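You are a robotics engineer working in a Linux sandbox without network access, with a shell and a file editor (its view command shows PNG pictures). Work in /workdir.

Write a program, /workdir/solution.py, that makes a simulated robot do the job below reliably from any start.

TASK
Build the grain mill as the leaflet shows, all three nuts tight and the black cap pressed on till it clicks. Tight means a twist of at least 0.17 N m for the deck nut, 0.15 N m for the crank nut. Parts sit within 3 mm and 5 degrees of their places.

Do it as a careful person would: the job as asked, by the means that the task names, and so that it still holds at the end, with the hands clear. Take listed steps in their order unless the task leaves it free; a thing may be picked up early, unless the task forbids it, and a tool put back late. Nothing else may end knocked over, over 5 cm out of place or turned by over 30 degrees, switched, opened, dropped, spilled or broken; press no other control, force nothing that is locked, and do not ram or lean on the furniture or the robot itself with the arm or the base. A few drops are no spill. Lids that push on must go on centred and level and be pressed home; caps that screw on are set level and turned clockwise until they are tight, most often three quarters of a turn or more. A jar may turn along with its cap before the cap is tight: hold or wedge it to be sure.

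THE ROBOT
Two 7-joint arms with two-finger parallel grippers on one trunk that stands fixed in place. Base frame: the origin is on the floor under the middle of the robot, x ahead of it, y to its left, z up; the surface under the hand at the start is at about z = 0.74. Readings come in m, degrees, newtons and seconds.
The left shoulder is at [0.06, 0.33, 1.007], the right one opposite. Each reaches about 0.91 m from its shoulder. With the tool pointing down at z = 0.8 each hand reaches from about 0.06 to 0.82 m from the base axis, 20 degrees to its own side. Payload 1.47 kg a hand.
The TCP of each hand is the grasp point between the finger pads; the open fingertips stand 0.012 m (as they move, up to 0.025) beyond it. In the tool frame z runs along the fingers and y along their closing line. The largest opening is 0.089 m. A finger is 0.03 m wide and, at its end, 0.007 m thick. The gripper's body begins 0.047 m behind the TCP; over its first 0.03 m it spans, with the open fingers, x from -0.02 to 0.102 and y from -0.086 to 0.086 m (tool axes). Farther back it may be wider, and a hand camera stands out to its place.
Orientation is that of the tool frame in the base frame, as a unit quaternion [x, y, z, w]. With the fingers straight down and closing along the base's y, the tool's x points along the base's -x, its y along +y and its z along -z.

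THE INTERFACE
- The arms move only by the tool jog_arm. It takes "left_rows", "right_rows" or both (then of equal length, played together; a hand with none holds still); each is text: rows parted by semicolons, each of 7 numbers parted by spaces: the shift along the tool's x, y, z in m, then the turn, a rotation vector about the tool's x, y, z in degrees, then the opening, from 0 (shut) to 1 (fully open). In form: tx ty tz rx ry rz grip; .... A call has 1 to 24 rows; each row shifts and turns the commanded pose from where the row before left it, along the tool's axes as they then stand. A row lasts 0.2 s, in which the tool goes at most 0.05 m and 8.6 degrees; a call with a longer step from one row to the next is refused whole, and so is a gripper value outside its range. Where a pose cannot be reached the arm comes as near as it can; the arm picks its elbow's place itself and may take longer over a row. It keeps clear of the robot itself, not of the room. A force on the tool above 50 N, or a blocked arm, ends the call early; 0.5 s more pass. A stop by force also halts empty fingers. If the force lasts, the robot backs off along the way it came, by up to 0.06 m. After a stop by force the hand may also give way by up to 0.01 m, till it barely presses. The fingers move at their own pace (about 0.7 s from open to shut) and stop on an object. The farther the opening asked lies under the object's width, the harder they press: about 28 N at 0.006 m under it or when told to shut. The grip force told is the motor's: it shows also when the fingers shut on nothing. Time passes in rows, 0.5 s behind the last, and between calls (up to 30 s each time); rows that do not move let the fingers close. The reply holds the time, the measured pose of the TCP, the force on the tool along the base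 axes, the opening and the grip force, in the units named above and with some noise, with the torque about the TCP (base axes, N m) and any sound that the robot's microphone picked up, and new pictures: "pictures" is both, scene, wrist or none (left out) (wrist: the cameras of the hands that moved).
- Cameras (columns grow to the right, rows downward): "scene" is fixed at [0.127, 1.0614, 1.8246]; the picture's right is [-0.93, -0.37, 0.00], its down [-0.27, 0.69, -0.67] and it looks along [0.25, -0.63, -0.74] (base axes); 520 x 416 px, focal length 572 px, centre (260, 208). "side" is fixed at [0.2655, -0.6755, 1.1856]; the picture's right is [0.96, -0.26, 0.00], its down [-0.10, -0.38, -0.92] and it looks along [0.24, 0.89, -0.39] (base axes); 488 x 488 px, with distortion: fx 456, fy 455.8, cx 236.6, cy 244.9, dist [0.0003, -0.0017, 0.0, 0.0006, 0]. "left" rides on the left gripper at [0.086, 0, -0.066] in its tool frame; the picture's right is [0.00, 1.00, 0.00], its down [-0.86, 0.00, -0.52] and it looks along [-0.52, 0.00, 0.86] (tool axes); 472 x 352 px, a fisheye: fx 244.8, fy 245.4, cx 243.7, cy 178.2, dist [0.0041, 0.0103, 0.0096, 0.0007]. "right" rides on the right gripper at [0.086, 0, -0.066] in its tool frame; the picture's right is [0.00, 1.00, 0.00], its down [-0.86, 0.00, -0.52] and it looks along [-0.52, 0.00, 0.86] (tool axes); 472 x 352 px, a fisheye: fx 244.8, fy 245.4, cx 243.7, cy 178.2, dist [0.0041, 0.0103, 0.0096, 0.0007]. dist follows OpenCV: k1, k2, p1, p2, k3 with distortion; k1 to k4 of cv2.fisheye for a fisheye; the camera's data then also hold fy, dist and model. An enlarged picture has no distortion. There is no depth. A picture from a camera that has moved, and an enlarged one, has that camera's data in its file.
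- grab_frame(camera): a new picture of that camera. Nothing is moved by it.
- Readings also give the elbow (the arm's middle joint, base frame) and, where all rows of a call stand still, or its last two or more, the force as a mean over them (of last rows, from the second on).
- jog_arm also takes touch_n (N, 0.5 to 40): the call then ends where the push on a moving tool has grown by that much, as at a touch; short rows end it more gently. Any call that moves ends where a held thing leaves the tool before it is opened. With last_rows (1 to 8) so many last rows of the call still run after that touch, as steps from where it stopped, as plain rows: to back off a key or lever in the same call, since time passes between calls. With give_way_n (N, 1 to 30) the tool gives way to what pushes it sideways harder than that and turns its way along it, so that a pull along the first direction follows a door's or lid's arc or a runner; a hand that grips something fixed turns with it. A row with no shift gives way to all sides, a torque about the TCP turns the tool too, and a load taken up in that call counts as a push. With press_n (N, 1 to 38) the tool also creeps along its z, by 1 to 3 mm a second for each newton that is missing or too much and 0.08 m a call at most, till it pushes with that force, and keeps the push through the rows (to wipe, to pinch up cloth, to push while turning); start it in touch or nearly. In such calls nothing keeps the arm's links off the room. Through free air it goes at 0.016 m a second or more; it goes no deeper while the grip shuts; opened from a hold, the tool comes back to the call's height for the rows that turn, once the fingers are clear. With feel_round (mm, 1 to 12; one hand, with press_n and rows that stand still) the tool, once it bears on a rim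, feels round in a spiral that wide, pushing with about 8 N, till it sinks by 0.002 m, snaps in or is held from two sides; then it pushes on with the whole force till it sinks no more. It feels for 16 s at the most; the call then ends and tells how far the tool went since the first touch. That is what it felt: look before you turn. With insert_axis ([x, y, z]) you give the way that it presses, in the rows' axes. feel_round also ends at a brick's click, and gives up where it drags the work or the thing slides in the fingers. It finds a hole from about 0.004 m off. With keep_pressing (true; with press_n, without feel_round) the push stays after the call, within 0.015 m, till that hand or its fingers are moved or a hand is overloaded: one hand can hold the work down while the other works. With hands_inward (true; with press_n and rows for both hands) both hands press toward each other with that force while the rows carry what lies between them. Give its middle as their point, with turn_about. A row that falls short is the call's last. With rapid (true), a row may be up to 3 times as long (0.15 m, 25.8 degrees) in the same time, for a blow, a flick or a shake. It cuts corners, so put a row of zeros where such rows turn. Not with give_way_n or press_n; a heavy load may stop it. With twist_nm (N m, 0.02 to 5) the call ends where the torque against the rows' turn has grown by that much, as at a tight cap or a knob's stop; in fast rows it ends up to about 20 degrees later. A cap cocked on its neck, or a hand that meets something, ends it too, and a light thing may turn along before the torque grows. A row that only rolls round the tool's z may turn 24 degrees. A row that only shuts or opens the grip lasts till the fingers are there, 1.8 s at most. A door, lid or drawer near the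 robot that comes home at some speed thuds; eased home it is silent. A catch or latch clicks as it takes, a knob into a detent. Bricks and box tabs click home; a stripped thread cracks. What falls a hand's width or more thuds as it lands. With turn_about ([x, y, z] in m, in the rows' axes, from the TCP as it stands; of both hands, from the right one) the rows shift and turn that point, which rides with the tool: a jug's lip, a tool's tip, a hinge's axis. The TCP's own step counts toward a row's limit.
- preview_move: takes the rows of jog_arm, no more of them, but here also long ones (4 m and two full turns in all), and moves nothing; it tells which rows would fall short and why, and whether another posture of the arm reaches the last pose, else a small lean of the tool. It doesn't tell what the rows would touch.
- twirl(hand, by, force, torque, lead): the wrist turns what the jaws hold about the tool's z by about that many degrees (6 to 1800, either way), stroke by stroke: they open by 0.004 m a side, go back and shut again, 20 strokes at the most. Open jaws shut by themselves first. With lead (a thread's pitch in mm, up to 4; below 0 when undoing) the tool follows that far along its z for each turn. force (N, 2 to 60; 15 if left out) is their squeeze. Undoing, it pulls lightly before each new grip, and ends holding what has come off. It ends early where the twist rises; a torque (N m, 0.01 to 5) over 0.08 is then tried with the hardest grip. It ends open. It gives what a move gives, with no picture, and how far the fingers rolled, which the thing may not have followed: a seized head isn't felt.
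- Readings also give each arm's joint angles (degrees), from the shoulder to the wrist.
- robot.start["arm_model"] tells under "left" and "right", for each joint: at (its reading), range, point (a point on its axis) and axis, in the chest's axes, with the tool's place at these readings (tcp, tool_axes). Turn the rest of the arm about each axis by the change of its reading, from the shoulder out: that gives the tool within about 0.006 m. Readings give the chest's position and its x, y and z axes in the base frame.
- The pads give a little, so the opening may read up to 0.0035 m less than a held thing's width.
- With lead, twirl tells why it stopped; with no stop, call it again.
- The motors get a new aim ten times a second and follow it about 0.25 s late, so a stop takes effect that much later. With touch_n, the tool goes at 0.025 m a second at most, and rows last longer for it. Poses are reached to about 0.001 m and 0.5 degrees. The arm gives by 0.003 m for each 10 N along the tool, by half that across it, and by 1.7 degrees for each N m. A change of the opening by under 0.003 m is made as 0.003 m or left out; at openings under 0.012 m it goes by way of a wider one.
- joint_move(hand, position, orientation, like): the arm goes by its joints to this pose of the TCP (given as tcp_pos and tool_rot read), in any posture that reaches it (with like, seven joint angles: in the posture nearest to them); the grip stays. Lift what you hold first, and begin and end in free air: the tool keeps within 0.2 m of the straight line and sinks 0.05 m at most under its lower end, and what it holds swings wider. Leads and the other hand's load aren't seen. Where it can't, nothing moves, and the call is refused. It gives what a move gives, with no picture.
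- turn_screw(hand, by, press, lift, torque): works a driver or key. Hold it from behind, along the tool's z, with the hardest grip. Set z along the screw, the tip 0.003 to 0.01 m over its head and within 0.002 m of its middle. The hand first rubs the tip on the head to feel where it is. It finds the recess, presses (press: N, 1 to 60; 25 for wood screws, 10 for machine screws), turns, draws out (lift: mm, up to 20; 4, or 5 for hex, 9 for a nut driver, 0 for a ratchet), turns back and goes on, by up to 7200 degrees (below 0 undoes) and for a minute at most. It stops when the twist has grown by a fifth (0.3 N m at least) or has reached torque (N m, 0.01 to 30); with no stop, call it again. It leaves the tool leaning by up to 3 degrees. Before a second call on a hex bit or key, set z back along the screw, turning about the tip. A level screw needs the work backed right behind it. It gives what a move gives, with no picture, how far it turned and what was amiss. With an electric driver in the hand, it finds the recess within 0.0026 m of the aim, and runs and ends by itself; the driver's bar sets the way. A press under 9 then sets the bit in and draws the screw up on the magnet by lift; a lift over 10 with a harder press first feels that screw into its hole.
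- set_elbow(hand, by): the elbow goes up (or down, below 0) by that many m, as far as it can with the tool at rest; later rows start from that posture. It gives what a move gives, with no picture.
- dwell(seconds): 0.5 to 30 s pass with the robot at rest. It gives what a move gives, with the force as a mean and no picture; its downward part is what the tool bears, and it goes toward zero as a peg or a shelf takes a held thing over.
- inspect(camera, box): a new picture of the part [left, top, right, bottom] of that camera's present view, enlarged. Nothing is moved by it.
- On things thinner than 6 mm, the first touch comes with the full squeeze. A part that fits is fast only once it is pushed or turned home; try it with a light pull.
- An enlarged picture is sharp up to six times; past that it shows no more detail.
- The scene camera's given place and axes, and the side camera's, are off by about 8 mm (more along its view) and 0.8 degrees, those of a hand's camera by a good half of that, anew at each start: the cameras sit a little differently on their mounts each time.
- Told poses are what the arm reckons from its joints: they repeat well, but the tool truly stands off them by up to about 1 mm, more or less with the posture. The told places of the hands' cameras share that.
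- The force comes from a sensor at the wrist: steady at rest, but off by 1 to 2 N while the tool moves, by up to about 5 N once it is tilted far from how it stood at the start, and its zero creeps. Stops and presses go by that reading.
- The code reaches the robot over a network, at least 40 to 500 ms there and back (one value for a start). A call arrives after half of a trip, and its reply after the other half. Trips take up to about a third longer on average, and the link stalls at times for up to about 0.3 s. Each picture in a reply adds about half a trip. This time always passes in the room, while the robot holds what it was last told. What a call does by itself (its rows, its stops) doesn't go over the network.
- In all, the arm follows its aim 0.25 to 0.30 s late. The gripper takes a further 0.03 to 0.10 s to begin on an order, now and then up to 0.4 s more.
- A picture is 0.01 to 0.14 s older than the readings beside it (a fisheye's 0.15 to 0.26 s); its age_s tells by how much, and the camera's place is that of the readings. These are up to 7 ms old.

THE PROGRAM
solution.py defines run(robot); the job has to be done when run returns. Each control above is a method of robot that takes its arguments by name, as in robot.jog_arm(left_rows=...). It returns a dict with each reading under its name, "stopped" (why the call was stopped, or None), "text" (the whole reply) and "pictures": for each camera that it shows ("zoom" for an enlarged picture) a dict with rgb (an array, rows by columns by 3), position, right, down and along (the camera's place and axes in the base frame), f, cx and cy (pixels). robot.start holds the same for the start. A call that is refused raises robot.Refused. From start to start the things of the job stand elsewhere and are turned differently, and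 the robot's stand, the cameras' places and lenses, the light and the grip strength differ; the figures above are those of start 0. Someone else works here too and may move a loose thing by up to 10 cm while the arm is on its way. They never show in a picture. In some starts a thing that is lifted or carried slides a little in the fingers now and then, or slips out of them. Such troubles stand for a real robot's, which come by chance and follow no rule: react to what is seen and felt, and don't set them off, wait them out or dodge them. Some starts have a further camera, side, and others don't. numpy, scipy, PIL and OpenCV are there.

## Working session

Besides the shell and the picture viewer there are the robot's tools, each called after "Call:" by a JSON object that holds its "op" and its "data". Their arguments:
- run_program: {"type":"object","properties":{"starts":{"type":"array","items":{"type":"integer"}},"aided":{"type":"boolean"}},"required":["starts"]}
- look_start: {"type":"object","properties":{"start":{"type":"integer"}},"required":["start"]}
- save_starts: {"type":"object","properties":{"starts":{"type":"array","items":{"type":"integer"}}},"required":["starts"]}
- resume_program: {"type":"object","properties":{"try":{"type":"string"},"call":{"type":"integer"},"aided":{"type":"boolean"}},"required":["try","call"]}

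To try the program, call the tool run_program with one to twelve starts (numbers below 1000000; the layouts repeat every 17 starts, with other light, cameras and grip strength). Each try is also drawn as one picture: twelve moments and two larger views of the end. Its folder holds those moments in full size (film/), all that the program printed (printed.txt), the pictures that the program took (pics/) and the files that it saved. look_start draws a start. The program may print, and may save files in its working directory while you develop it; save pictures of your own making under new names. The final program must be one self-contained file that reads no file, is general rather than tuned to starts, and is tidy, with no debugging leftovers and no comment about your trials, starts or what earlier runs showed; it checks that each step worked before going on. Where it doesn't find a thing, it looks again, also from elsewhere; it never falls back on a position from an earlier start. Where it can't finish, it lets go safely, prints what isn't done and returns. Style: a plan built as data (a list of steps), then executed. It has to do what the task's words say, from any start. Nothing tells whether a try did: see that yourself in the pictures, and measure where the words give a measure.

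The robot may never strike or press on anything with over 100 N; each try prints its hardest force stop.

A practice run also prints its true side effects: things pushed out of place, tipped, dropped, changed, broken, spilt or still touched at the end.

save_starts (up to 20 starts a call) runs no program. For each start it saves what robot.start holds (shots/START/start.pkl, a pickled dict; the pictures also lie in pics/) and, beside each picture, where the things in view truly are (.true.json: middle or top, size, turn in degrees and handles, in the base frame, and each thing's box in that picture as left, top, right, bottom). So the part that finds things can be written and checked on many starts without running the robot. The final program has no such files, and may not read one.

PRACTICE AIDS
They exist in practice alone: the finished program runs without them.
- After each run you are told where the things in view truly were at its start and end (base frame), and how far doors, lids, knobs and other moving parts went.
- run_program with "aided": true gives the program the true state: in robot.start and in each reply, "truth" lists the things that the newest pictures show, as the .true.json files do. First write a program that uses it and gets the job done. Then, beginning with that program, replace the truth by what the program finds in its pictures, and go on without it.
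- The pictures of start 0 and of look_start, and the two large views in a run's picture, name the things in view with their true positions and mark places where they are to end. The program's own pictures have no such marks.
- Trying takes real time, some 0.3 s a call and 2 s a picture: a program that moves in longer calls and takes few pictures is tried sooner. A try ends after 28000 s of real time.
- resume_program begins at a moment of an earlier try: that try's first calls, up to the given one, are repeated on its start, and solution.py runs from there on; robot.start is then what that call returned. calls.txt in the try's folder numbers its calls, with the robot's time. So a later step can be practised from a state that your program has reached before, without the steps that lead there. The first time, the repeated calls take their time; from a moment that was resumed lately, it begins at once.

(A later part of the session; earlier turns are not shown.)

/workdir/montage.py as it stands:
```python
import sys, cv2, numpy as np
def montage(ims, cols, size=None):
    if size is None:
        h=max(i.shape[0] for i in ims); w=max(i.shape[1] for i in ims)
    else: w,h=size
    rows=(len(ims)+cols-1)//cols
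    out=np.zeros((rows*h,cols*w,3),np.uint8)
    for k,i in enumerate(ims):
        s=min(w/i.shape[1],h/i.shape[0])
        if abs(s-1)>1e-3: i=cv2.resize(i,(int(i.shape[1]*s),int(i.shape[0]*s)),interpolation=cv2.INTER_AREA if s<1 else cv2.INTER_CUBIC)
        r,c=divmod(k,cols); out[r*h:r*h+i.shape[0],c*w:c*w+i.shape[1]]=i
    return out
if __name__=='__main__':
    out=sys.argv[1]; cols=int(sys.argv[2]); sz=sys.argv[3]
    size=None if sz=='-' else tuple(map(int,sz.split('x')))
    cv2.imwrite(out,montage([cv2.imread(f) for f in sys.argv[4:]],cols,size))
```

```bash
cd /workdir && cat src/a_geometry.py build.py lg.sh pick.py ov.py ed.py
```

```text
import copy
import functools
import itertools
import math
from dataclasses import dataclass, replace

import cv2
import numpy as np
from scipy.spatial.transform import Rotation

# ----------------------------------------------------------------------------
# Poses (4 x 4 matrices) and solid shapes
# ----------------------------------------------------------------------------

UP = np.array([0.0, 0.0, 1.0])


def frame(position=(0, 0, 0), turn=(0, 0, 0)):
    """The pose with this position and this rotation vector (degrees)."""
    pose = np.eye(4)
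    pose[:3, :3] = cv2.Rodrigues(np.radians(np.asarray(turn, float)))[0]
    pose[:3, 3] = position
    return pose


def shift(x=0.0, y=0.0, z=0.0):
    return frame((x, y, z))


def spin(x=0.0, y=0.0, z=0.0):
    return frame(turn=(x, y, z))


def moved(pose, by):
    """The pose shifted along the base axes."""
    return frame(by) @ pose


def raised(pose, height):
    return moved(pose, UP * height)


def inverse(pose):
    out = np.eye(4)
    out[:3, :3] = pose[:3, :3].T
    out[:3, 3] = -pose[:3, :3].T @ pose[:3, 3]
    return out


def apply(pose, points):
    return np.asarray(points, float) @ pose[:3, :3].T + pose[:3, 3]


def rotation_vector(pose):
    return Rotation.from_matrix(pose[:3, :3]).as_rotvec(degrees=True)


def squared(pose):
    """The pose without the rounding errors of its axes."""
    return frame(pose[:3, 3], rotation_vector(pose))


def heading(pose):
    return math.degrees(math.atan2(pose[1, 0], pose[0, 0]))


def tilt(pose):
    return math.degrees(math.acos(np.clip(pose[2, 2], -1, 1)))


def wrap(angle, period=360.0):
    return (angle + period / 2) % period - period / 2


def norm(vectors):
    return np.sqrt(np.sum(np.square(vectors), axis=-1))


def unit(vectors):
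    return vectors / np.maximum(norm(vectors), 1e-9)[..., None]


def samples(count):
    """Evenly spread fractions between 0 and 1."""
    count = max(int(count), 1)
    return (np.arange(count) + 0.5) / count


class Box:
    """An axis-parallel box; each side is a range, or a half width about 0."""

    def __init__(self, x, y, z):
        spans = np.array([(-s, s) if np.isscalar(s) else sorted(s) for s in (x, y, z)], float)
        self.low, self.high = spans.T

    def distance(self, points):
        over = np.abs(points - (self.low + self.high) / 2) - (self.high - self.low) / 2
        return np.maximum(np.maximum(over[..., 0], over[..., 1]), over[..., 2])

    def creases(self, pitch):
        for axis in range(3):
            along = np.eye(3)[axis]
            length = self.high[axis] - self.low[axis]
            for corner in itertools.product(*zip(self.low, self.high)):
                if corner[axis] == self.low[axis]:
                    points = corner + np.outer(samples(length / pitch + 0.137) * length, along)
                    yield points, np.tile(along, (len(points), 1))

    def outlines(self, eye, pitch):
        return ()


class Cone:
    """A cylinder or cut cone along z, from radius r0 at z0 to radius r1 at z1."""

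    def __init__(self, z0, z1, r0, r1=None, x=0.0, y=0.0):
        self.z0, self.z1, self.r0, self.r1 = z0, z1, r0, r0 if r1 is None else r1
        self.x, self.y = x, y
        self.slope = (self.r1 - r0) / (z1 - z0)
        wide = max(r0, self.r1)
        self.low, self.high = np.array([x - wide, y - wide, z0]), np.array([x + wide, y + wide, z1])

    def radius(self, z):
        return self.r0 + self.slope * (z - self.z0)

    def distance(self, points):
        z = points[..., 2]
        out = np.hypot(points[..., 0] - self.x, points[..., 1] - self.y) - self.radius(z)
        return np.maximum(out / math.hypot(1, self.slope), np.maximum(self.z0 - z, z - self.z1))

    def creases(self, pitch):
        for z, r in ((self.z0, self.r0), (self.z1, self.r1)):
            angle = 2 * np.pi * samples(max(32, 2 * np.pi * r / pitch))
            cos, sin, zero = np.cos(angle), np.sin(angle), np.zeros(len(angle))
            yield np.stack([self.x + r * cos, self.y + r * sin, z + zero], 1), np.stack([-sin, cos, zero], 1)

    def outlines(self, eye, pitch):
        """The two lines along which the mantle turns away from the eye."""
        away = math.hypot(eye[0] - self.x, eye[1] - self.y)
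        if abs(self.radius(eye[2])) >= away:
            return
        z = self.z0 + (self.z1 - self.z0) * samples((self.z1 - self.z0) / pitch + 0.137)
        for side in (-1, 1):
            angle = math.atan2(eye[1] - self.y, eye[0] - self.x) + side * math.acos(self.radius(eye[2]) / away)
            cos, sin = math.cos(angle), math.sin(angle)
            points = np.stack([self.x + self.radius(z) * cos, self.y + self.radius(z) * sin, z], 1)
            yield points, np.tile(unit(np.array([self.slope * cos, self.slope * sin, 1])), (len(z), 1))


def lathe(*profile, x=0.0, y=0.0):
    """The cones of a turned profile, given as (z, radius) from the bottom up."""
    return [Cone(z0, z1, r0, r1, x, y) for (z0, r0), (z1, r1) in zip(profile, profile[1:]) if z1 > z0]


def bore(z0, z1, radius, chamfer=0.0, x=0.0, y=0.0):
    """A round hole right through, with a chamfer at both mouths."""
    mouth = radius + chamfer
    return [Cone(z0 - 9, z1 + 9, radius, radius, x, y),
            *lathe((z0, mouth), (z0 + chamfer, radius), (z1 - chamfer, radius), (z1, mouth), x=x, y=y)]


def square_hole(z0, z1, half):
    return [Box(half, half, (z0 - 9, z1 + 9)), Box(half, half, (z0, z1))]


class Shape:
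    """Solids less hollows, plus inserts that stand in the hollows, less holes through it all."""

    def __init__(self, solids, hollows=(), inserts=(), holes=(), pitch=1.5):
        self.solids, self.hollows, self.inserts, self.holes = map(list, (solids, hollows, inserts, holes))
        self.pitch = pitch
        self.low = np.min([s.low for s in self.solids + self.inserts], 0)
        self.high = np.max([s.high for s in self.solids + self.inserts], 0)
        self.middle = (self.low + self.high) / 2
        self.radius = float(norm(self.high - self.middle))
        self.corners = np.array(list(itertools.product(*zip(self.low, self.high))))
        self.crease_points, self.crease_tangents = self._real_creases()
        self.sparse = self.crease_points[np.unique(np.round(self.crease_points / 3), axis=0, return_index=True)[1]]

    def distance(self, points, reach=10.0):
        """Roughly the signed distance to the surface; right up to reach."""
        out = np.full(points.shape[:-1], float(reach))
        near = np.all((points > self.low - reach) & (points < self.high + reach), -1)
        if near.any():
            close = points[near]
            value = np.min([s.distance(close) for s in self.solids], 0)
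            for hollow in self.hollows:
                value = np.maximum(value, -hollow.distance(close))
            for insert in self.inserts:
                value = np.minimum(value, insert.distance(close))
            for hole in self.holes:
                value = np.maximum(value, -hole.distance(close))
            out[near] = np.minimum(value, reach)
        return out

    def _real_creases(self):
        """The pieces' edges, without those that are buried or lie in a flat face."""
        pieces = self.solids + self.hollows + self.inserts + self.holes
        lines = [line for piece in pieces for line in piece.creases(self.pitch)]
        points, tangents = (np.concatenate(part) for part in zip(*lines))
        first = np.unique(np.round(points * 4), axis=0, return_index=True)[1]
        points, tangents = points[first], tangents[first]
        across = unit(np.cross(tangents, [0.31, 0.53, 0.79]))
        angle = 2 * np.pi * samples(24)[:, None, None]
        ring = points + 0.25 * (np.cos(angle) * across + np.sin(angle) * np.cross(tangents, across))
        filled = np.sum(self.distance(ring) < 1e-6, 0)
        keep = (filled > 1) & (filled < 23) & (np.abs(filled - 12) > 1)
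        return points[keep], tangents[keep]

    def edges(self, eye):
        """Points and tangents of all creases, and of the outlines as seen from the eye."""
        lines = [(self.crease_points, self.crease_tangents)]
        for solid in self.solids + self.inserts:
            for points, tangents in solid.outlines(eye, self.pitch):
                on_surface = np.abs(self.distance(points)) < 0.1
                lines.append((points[on_surface], tangents[on_surface]))
        return tuple(np.concatenate(part) for part in zip(*lines))


def clearance(body, others, reach=12.0):
    """The least gap between a body and others, all given as (shape, pose); reach at the most."""
    shape, pose = body
    least = reach
    for other, other_pose in others:
        between = inverse(pose) @ other_pose
        box = apply(between, other.corners)
        if np.all(box.min(0) < shape.high + reach) and np.all(box.max(0) > shape.low - reach):
            least = min(least, shape.distance(apply(between, other.sparse), reach).min(),
                        other.distance(apply(inverse(between), shape.sparse), reach).min())
    return least
"""build.py LAST [RUN K] [extra.py]: development build"""
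import sys, glob, base64, zlib, pickle
a = sys.argv[1:]; extra = [x for x in a if x.endswith('.py')]; a = [x for x in a if x not in extra]
src = ''.join(open(f).read() for f in sorted(glob.glob('src/[a-y]_*.py')) if 'v0' not in f)
state = None
if len(a) > 1:
    raw = open(f'runs/{a[1]}/state_{a[2]}.pkl', 'rb').read(); state = base64.b64encode(zlib.compress(raw)).decode(); print('resume at call', pickle.loads(raw)['n'])
if 'class Builder' not in src: src += '\nBuilder = Fitter\n'
open('solution.py', 'w').write(src + open('dev.py').read() + f'STATE = {state!r}\nLAST = {a[0]}\n' + ''.join(open(x).read() for x in extra))
#!/bin/bash
# lg.sh RUN [from-step-regex]: condensed log
sed -n "/${2:-STEP}/,\$p" runs/$1/log.txt | grep -v -e crept | sed 's/; the commanded pose is now the measured one//; s/-0\.0/0/g; s/0\.0\b/0/g; s/ joints .*//' | cut -c1-150 | awk '/ stroke /{n++; if(n%8!=1 && prev!~/stopped/) {prev=$0; next}} {print; prev=$0}'
"""pick.py cols size run:call ... -> v/m.png"""
import sys, glob, cv2
from montage import montage
ims=[]
for a in sys.argv[3:]:
    r,n=a.split(':'); im=cv2.imread(glob.glob(f'runs/{r}/o{int(n):04d}*')[0]); cv2.putText(im,r[9:],(3,34),0,.6,(0,0,255),1); ims.append(im)
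cv2.imwrite('v/m.png', montage(ims,int(sys.argv[1]),(int(sys.argv[2]),)*2))
"""ov.py RUN FROM TO [cols size]: montage of overlays"""
import sys, glob, cv2
from montage import montage
r, a, b = sys.argv[1], int(sys.argv[2]), int(sys.argv[3]); cols = int(sys.argv[4]) if len(sys.argv) > 4 else 4; size = int(sys.argv[5]) if len(sys.argv) > 5 else 400
fs = [f for f in sorted(glob.glob(f'runs/{r}/o*.jpg')) if a <= int(f.split('/')[-1][1:5]) <= b]
cv2.imwrite('v/m.png', montage([cv2.imread(f) for f in fs], min(cols, len(fs)), (size, size)))
def sub(p, *pairs):
    s=open(p).read()
    for a,b in zip(pairs[::2],pairs[1::2]):
        assert s.count(a)==1,(p,a,s.count(a))
        s=s.replace(a,b)
    open(p,'w').write(s)
def between(p, a, b, new):
    s=open(p).read(); i=s.index(a); j=s.index(b,i) if b else len(s)
    open(p,'w').write(s[:i]+new+s[j:])
```

```bash
cd /workdir && ./lg.sh 041_start7 'STEP 10' | head -50; echo; ./lg.sh 041_start8 survey | head -30; ls runs/041_start7 | head -30; ls runs/041_start7/o04[7-9]* runs/041_start7/o05*
```

```text
STEP 10 front deck nut #385 cpu 64
  #391 look l deck nut sup 0.65 len 268 d [-0.5 0.9 0.6 0 0 1.0]
  choose left w 22.40 lean 0 bearing -59 slide 0 at <453.1 117.0 740.3|1.1 0>
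  #394 look l deck nut sup 0.64 len 242 d [-0.4 0 0 0 0 0]
  #394 settle n 0 was [-0.2 -0.4 0.3 0.1 -0.1 0.1] is [-0.2 -0.4 0.3 0.1 -0.1 0.1]
  #396 jaws 12.4 -> 21.8 F [0.2 0.5 0.5]
  #400 look l deck nut* sup 0.61 len 224 d [0.1 0.3 -0.3 0 -0.1 0]
  #403 look l deck sup 0.71 len 640 d [-0.4 -1.0 0.9 0 0 0.6]
  #406 look l deck nut* sup 0.60 len 225 d [0 0 0 0 -0.1 0]
  #409 settle n 2 was [0.3 -0.5 -0.3 0.2 -0.1 -0.1] is [0 -0.1 -0.4 0.2 -0.1 -0.1]
  #410 lower to 6.40 at [-0.1 0.6 10.4] F [-0.1 0.9 0.1] True
  #411 lower to 6.40 at [0 0.5 10.5] F [0 0.8 0.5] True
  #413 look l deck nut* sup 0.60 len 226 d [-0.2 0.2 0 0.7 1.0 0]
  #414 lower to 6.40 at [0.9 -0.9 10.9] F [0.1 0.7 0.8] True
  #415 lower to 6.40 at [-0.7 1.7 6.6] F [0.4 0.6 0.1] False
  #416 jaws 28.8 -> 29.2 F [0.1 0.4 0.3]
  CHECK
  #420 look l deck sup 0.73 len 583 d [0.3 0.1 0.9 0 0 0]
  #421 look l deck nut sup 0.64 len 259 d [-0.5 0.5 -0.2 -0.2 -0.4 0]
  #424 look l deck sup 0.76 len 348 d [-0.3 -0.1 0.8 0 0 0]
  #425 look l deck nut sup 0.63 len 241 d [-0.6 1.0 -0.4 0.1 -0.3 0]
  #427 settle n 2 was [0.3 -0.7 -0.4 0.1 -0.1 0] is [-0.6 -0.3 -0.4 0.1 -0.1 0]
  #430 stroke 8 b -34 F [3.7 -1.6 0.5] T [-7.0 4.0 3.0] w 21.80 j7 8.70
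  #446 stroke 8 b -33 F [0 0.5 0.5] T [-3.0 2.0 1.0] w 21.80 j7 8.50
   #460 jog_arm stopped in row 6 (left hand): the torque grew by the amount asked
  #460 stroke 8 b 48 F [-0.6 -0.3 0.6] T [-3.0 3.0 3.0] w 21.80 j7 85.30
   #462 jog_arm stopped in row 5 (left hand): the torque grew by the amount asked
  #462 stroke 24 b 95 F [-0.6 0.9 0.6] T [-6.0 7.0 -4.0] w 22.90 j7 129.90
   #464 jog_arm stopped in row 5 (left hand): the torque grew by the amount asked
  #464 stroke 24 b 91 F [-0.6 0.4 0.3] T [-8.0 2.0 -5.0] w 21.80 j7 125.80
   #466 jog_arm stopped in row 10 (left hand): the torque grew by the amount asked
  #466 stroke 24 b 91 F [0.7 0.3 0.3] T [-2.0 7.0 -2.0] w 21.80 j7 125.30
  #467 jaws 32.4 -> 31.8 F [0.3 0.3 0.5]
  CHECK
  #471 look l deck sup 0.75 len 474 d [-0.2 0 0.8 0 -0.1 -0.1]
  #472 look l deck nut sup 0.63 len 254 d [-0.7 0.8 -0.1 0.2 0.1 0]
STEP 11 back deck nut #472 cpu 68
  #475 look l deck nut sup 0.66 len 268 d [-0.3 0.2 0.2 0 0 0]
  choose left w 22.40 lean 0 bearing -30 slide 0 at <711.6 176.2 740.5|0 0>
  #478 look l deck nut sup 0.63 len 240 d [-0.1 -0.3 -0.1 0 0 0.1]
  #479 settle n 1 was [0 -0.8 -0.4 0.1 0.3 -0.2] is [0.4 0.1 0.8 -0.1 0 -0.1]
  #481 jaws 12.4 -> 22.9 F [1.0 0 1.9]
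TROUBLE back deck nut: the deck nut slipped out of the fingers
DROP deck nut #483 at <711.4 175.9 769.1|0 0> origin <711.5 176.0 740.3|0 0> w 12.90
  #484 jaws 29.9 -> 29.6 F [0.1 0.1 0.2]
  #487 look l deck nut sup 0.24 len 269 d [1.3 -1.7 -0.5 0 0 0]
TROUBLE back deck nut: the deck nut is no longer where it was
SEARCH deck nut
  #494 look l deck nut sup 0.24 len 269 d [-2.6 1.6 -0.6 0 0 0]
TROUBLE back deck nut: the deck nut is no longer where it was

survey crank nut deck nut gap ring deck sleeve cone burr cap hopper bridge ring burr drawer crank grip crank rack notched panel plain panel notched pa
RELAY deck nut
  #65 look l deck nut sup 0.18 len 206 d [-2.4 6.6 0 0 0 0]
calls.txt
film
film.png
log.txt
looks.pkl
o0062_plain_panel.jpg
o0065_plain_panel.jpg
o0071_plain_panel.jpg
o0074_base.jpg
o0077_plain_panel.jpg
o0087_base.jpg
o0088_plain_panel.jpg
o0091_notched_panel.jpg
o0094_notched_panel.jpg
o0102_notched_panel.jpg
o0105_base.jpg
o0108_notched_panel.jpg
o0118_base.jpg
o0119_notched_panel.jpg
o0122_notched_panel.jpg
o0125_notched_panel.jpg
o0133_notched_panel.jpg
o0136_base.jpg
o0139_notched_panel.jpg
o0149_base.jpg
o0150_notched_panel.jpg
o0153_drawer.jpg
o0156_drawer.jpg
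o0163_drawer.jpg
o0166_base.jpg
runs/041_start7/o0471_deck.jpg
runs/041_start7/o0472_deck_nut.jpg
runs/041_start7/o0475_deck_nut.jpg
runs/041_start7/o0478_deck_nut.jpg
runs/041_start7/o0487_deck_nut.jpg
runs/041_start7/o0490_overview.jpg
runs/041_start7/o0494_deck_nut.jpg
runs/041_start7/o0497_overview.jpg
runs/041_start7/o0501_deck_nut.jpg
runs/041_start7/o0504_overview.jpg
runs/041_start7/o0508_deck_nut.jpg
runs/041_start7/o0511_overview.jpg
runs/041_start7/o0515_deck_nut.jpg
```

```bash
cd /workdir && python pick.py 3 440 041_start7:478 041_start7:487 041_start7:490 041_start7:494 041_start8:65 && ls runs/041_start8/ && cat runs/041_start8/printed.txt | tail -20
```

```text
calls.txt
film
film.png
log.txt
looks.pkl
o0061_overview.jpg
o0065_deck_nut.jpg
pics
printed.txt
solution.py
views.pkl
  File "<frozen runpy>", line 203, in _run_module_as_main
  File "<frozen runpy>", line 88, in _run_code
  File "solution.py", line 1910, in run
    bench, first = Builder(robot), 0; bench.survey(); log('survey', *[t.kind for t in bench.loose], '%.0fs' % time.process_time()); bench.bring_forward()
                                                                                                                                    ~~~~~~~~~~~~~~~~~~~^^
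  File "solution.py", line 1438, in bring_forward
    self.relay(step, thing)
    ~~~~~~~~~~^^^^^^^^^^^^^
  File "solution.py", line 1845, in g
    r = f(self, *a, **k)
  File "solution.py", line 1428, in relay
    choice = self.fetch(thing, seats)
  File "solution.py", line 1402, in fetch
    self.locate(arm, thing, 8, any_heading=True)
    ~~~~~~~~~~~^^^^^^^^^^^^^^^^^^^^^^^^^^^^^^^^^
  File "solution.py", line 1276, in locate
    raise Trouble(f'the {thing.kind} is no longer where it was')
<run_path>.Trouble: the deck nut is no longer where it was
```

View /workdir/v/m.png

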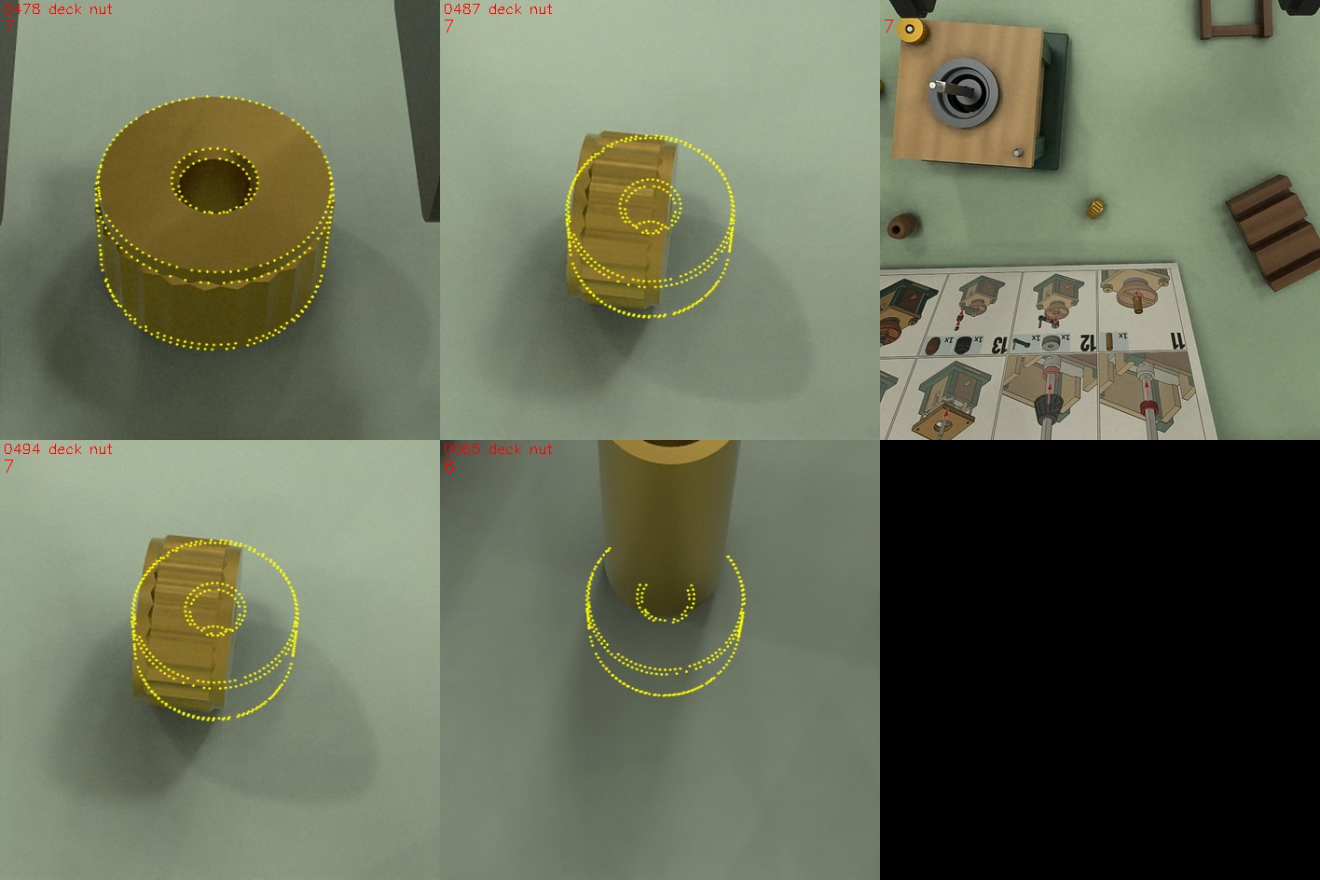

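```bash
cd /workdir && ./lg.sh 041_start14 'STEP 14' | grep -v -e settle -e CHECK | cut -c1-120 | head -110
```

```text
STEP 14 crank #640 cpu 91
  #643 look l crank sup 0.69 len 561 d [0.2 -1.7 -0.5 -0.1 0.1 0.1]
  choose left w 11.70 lean 0 bearing -135 slide 0 at <607.8 -113.4 739.6|-134.9 0.1>
  #646 look l crank sup 0.68 len 544 d [-0.2 0.2 0.1 -0.1 0.1 0]
  #650 jaws 1.7 -> 12.2 F [-0.1 -1.0 0.2]
  #653 look l crank* sup 0.65 len 405 d [0 0.1 0.3 0 -0.1 0.2]
  #656 look l deck sup 0.65 len 423 d [-0.4 -0.4 0.6 0 0 0]
  #657 look l spindle sup 0.00 len 0 d [0 0 0 0 0 0]
TROUBLE crank: the spindle is not where it should be
SETDOWN crank <607.7 -113.1 739.7|-134.8 0.2>
  #661 look l crank* sup 0.65 len 407 d [0.1 0 -0.1 0.1 0.1 -0.2]
  #663 lower to -6.00 at [0.5 0.5 0.2] F [0 -0.4 0.9] True
  #664 jaws 19.2 -> 19.4 F [0.1 -1.1 0.4]
  #668 look l crank sup 0.70 len 562 d [0.2 -1.1 0.3 0 0 0.1]
  choose left w 11.70 lean 0 bearing -135 slide 0 at <607.9 -114.3 740|-134.8 0.2>
  #671 look l crank sup 0.69 len 544 d [-0.1 0 -0.2 -0.1 0 0]
  #674 jaws 1.7 -> 12.2 F [0.6 -1.3 0.7]
  #677 look l crank* sup 0.64 len 410 d [0.7 -0.3 0.1 0 -0.1 0.4]
  #680 look l deck sup 0.61 len 456 d [0.1 0 0.5 0.1 0 0]
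  #681 look l spindle sup 0.00 len 0 d [0 0 0 0 0 0]
TROUBLE crank: the spindle is not where it should be
SETDOWN crank <607.8 -114.3 739.8|-134.7 0.3>
  #685 look l crank* sup 0.64 len 407 d [0 0 -0.1 0.1 0.1 -0.2]
  #687 lower to -6.00 at [-0.2 0.8 0.1] F [0.2 -0.7 0.6] True
  #688 jaws 19.2 -> 19.4 F [0.3 -0.8 0.5]
  #694 look r crank sup 0.69 len 564 d [0 0.5 0 0.1 0 -0.1]
  choose right w 11.70 lean 10 bearing 45 slide 0 at <607.8 -113.8 739.8|-134.9 0.3>
  #697 look r crank sup 0.69 len 567 d [-0.4 0.3 0.5 0.1 0 0]
  #699 jaws 1.7 -> 12.2 F [0.5 -0.1 -0.5]
  #702 look r crank* sup 0.68 len 438 d [-0.3 0.4 0.8 0.9 -0.5 0.2]
  #705 look r deck sup 0.72 len 330 d [-1.5 1.8 0.7 0 0 -0.1]
  #706 look r spindle sup 0.49 len 58 d [-0.1 0 0 0.1 -0.5 -3.3]
  #709 look r crank* sup 0.68 len 438 d [0.1 0.3 0.5 0.1 -0.1 -0.1]
  #713 lower to -6.00 at [-0.7 0.1 7.1] F [0.5 -0.1 -0.6] True
  #714 lower to -6.00 at [-0.5 -0.1 4.9] F [0.4 0 -2.1] True
  #715 lower to -6.00 at [-0.9 0.9 0.2] F [-0.3 -0.3 3.2] False
  #716 jaws 19.2 -> 19.4 F [0.2 0.2 -0.8]
  #720 look r deck sup 0.73 len 333 d [0.1 0 0.9 0 0 0]
  #721 look r crank sup 0.43 len 582 d [0.2 -1.7 0.3 0.4 -4.0 3.3]
STEP 15 crank nut #721 cpu 97
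  #727 look l crank nut sup 0.61 len 294 d [-0.6 0.3 0.5 0 0 0]
  choose left w 25.40 lean 0 bearing -45 slide 0 at <486.7 116.8 740.2|0 0>
  #730 look l crank nut sup 0.61 len 262 d [-0.2 -0.4 0 0 0 0.1]
  #734 jaws 15.4 -> 25.5 F [0.4 -1.2 0.3]
  #737 look l crank nut* sup 0.62 len 261 d [0 0.7 -0.2 0.2 -0.3 0]
  #740 look l deck sup 0.57 len 417 d [1.4 -1.4 0.5 0 0 0.1]
  #741 look l spindle sup 0.46 len 115 d [0 -0.1 0 0.4 0 12.2]
  #744 look l crank nut* sup 0.59 len 261 d [0.1 0 0.1 0 0 0]
  #746 lower to 6.40 at [-0.4 0.3 6.5] F [0.5 -1.2 0.3] False
  #747 jaws 32.5 -> 32.7 F [0.7 -1.1 0.7]
  #751 look l deck sup 0.61 len 450 d [0.1 0 0.8 0 0 0]
  #752 look l crank nut sup 0.64 len 280 d [0.2 0.1 -0.4 -0.2 -0.1 -0.1]
  #755 look l deck sup 0.59 len 405 d [0 0 0.7 0 -0.1 0]
  #756 look l crank nut sup 0.62 len 261 d [0.2 -0.1 -0.6 -0.2 0 0]
  #757 look l crank sup 0.58 len 465 d [0.5 -1.0 0.8 6.3 -2.4 3.0]
  #764 jaws 12.0 -> 12.5 F [-2.1 -0.7 -0.9]
  #766 stroke 14 b -158 F [0.7 -1.1 0.6] T [28.0 3.0 3.0] w 25.80 j7 -126.80
   #780 jog_arm stopped in row 13 (left hand): the torque grew by the amount asked
  #780 stroke 14 b -110 F [0 -0.5 0.3] T [13.0 12.0 1.0] w 25.10 j7 -82.20
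   #782 jog_arm stopped in row 4 (left hand): the torque grew by the amount asked
  #782 stroke 24 b 117 F [0.6 -1.1 0.3] T [15.0 7.0 1.0] w 25.80 j7 133.70
   #789 jog_arm stopped in row 21 (left hand): the torque grew by the amount asked
  #789 stroke 24 b 26 F [0.7 -1.1 0.5] T [18.0 1.0 0] w 24.70 j7 46.20
   #791 jog_arm stopped in row 5 (left hand): the torque grew by the amount asked
  #791 stroke 24 b 117 F [0.3 -1.2 0.5] T [14.0 2.0 1.0] w 25.80 j7 133.10
  #792 jaws 36.0 -> 36.5 F [-2.3 -0.2 -1.2]
  #796 jaws 35.4 -> 35.0 F [0.3 -1.0 0.6]
  #800 look l deck sup 0.64 len 457 d [-0.5 0.1 0.5 -0.1 0 0]
  #801 look l crank nut sup 0.62 len 281 d [0.1 -0.8 -0.2 0.6 0.5 0.1]
STEP 16 crank grip #801 cpu 101
  #805 look l crank grip sup 0.65 len 208 d [0.6 -0.8 0.2 0 0 0]
  choose left w 25 lean 0 bearing -45 slide 0 at <420.3 25.4 740.1|0 0>
  #808 look l crank grip sup 0.66 len 231 d [0 -0.2 0.4 0 0 -0.4]
  #812 jaws 15.0 -> 24.7 F [0.6 -0.9 0.4]
  #815 look l crank grip* sup 0.67 len 230 d [-0.4 -0.1 -0.1 0 -0.3 0]
  #818 look l deck sup 0.72 len 420 d [0.3 -0.2 0.6 0.1 -0.1 0.1]
  #819 look l crank sup 0.39 len 434 d [1.7 0.7 0.4 -1.1 -1.0 -6.4]
  #822 look l crank grip* sup 0.67 len 229 d [0 -0.1 0.1 -0.1 0.1 0]
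  #825 lower to -6.00 at [0.4 -0.3 43.2] F [0.5 -1.0 0] True
  #826 lower to -6.00 at [0.4 -0.9 42.9] F [0.6 -1.3 1.4] True
  #828 look l crank grip* sup 0.65 len 229 d [0 0 0 0 0 0]
  #829 lower to -6.00 at [0.9 -0.9 42.6] F [0.1 -1.3 1.6] True
  #830 lower to -6.00 at [-0.6 2.2 42.9] F [0.2 -0.9 0.8] True
  #831 lower to -6.00 at [-0.9 -1.6 42.7] F [0.1 -1.4 1.7] True
  #832 lower to -6.00 at [1.6 0.3 42.3] F [0.6 -0.9 1.3] True
  #833 lower to -6.00 at [-1.1 -0.3 42.5] F [0.4 -1.3 1.8] True
  #834 lower to -6.00 at [0.4 -0.5 42.6] F [0.3 -1.3 1.4] True
  #835 lower to -6.00 at [0.2 1.6 42.7] F [0.2 -0.8 1.3] True
  #836 lower to -6.00 at [-0.8 -1.1 42.4] F [0.2 -1.2 1.8] True
  #837 lower to -6.00 at [1.2 0.4 42.4] F [0.3 -1.6 1.8] True
  #838 lower to -6.00 at [-1.2 0.2 42.2] F [0.6 -1.5 1.6] True
  #839 lower to -6.00 at [1.1 -1.5 42.2] F [0.6 -1.4 1.7] True
  #840 lower to -6.00 at [0.2 1.7 41.9] F [0.6 -1.1 1.4] True
  #842 look l crank grip* sup 0.65 len 229 d [0.6 -0.5 0.2 -2.1 -2.3 -0.4]
  #843 lower to -6.00 at [-1.3 -0.4 1.2] F [0.6 -0.9 0.8] True
  #844 jaws 31.7 -> 31.5 F [0.5 -1.3 0.2]
  #848 look l deck sup 0.72 len 403 d [-0.3 0.2 0.6 0 -0.1 0]
  #849 look l crank grip sup 0.13 len 209 d [0.5 1.4 4.1 -0.1 0 -0.2]
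STEP 17 cap #849 cpu 104
  #852 look l cap sup 0.69 len 127 d [0.1 -0.4 -0.2 0 0 -0.1]
  choose left w 16 lean 0 bearing -0 slide 0 at <461.2 244.9 739.8|-0.1 0>
  #855 look l cap sup 0.72 len 127 d [-0.5 -0.3 0.2 0 0 0]
  #857 jaws 6.0 -> 15.6 F [0.4 -1.1 0.4]
  #860 look l cap* sup 0.57 len 126 d [0.2 -0.4 0 -0.1 -0.4 0]
  #863 look l deck sup 0.68 len 343 d [0.2 -0.2 0.8 0.1 -0.1 0]
  #864 look l crank sup 0.44 len 483 d [-1.3 -3.1 -1.0 -3.8 1.8 11.9]
  #867 look l cap* sup 0.58 len 125 d [0.1 -0.1 0.2 0 0.1 0]
  #870 lower to 2.00 at [0 -0.4 1.6] F [0.2 -1.1 0.2] False
  #871 jaws 22.6 -> 22.8 F [0.1 -1.0 0.1]
  #875 look l deck sup 0.66 len 471 d [0.2 -0.3 1.0 0.1 0.3 0.1]
```

```bash
cd /workdir && python pick.py 3 440 041_start14:706 041_start14:721 041_start14:741 041_start14:757 041_start14:819 041_start14:864
```

```text
(no output)
```

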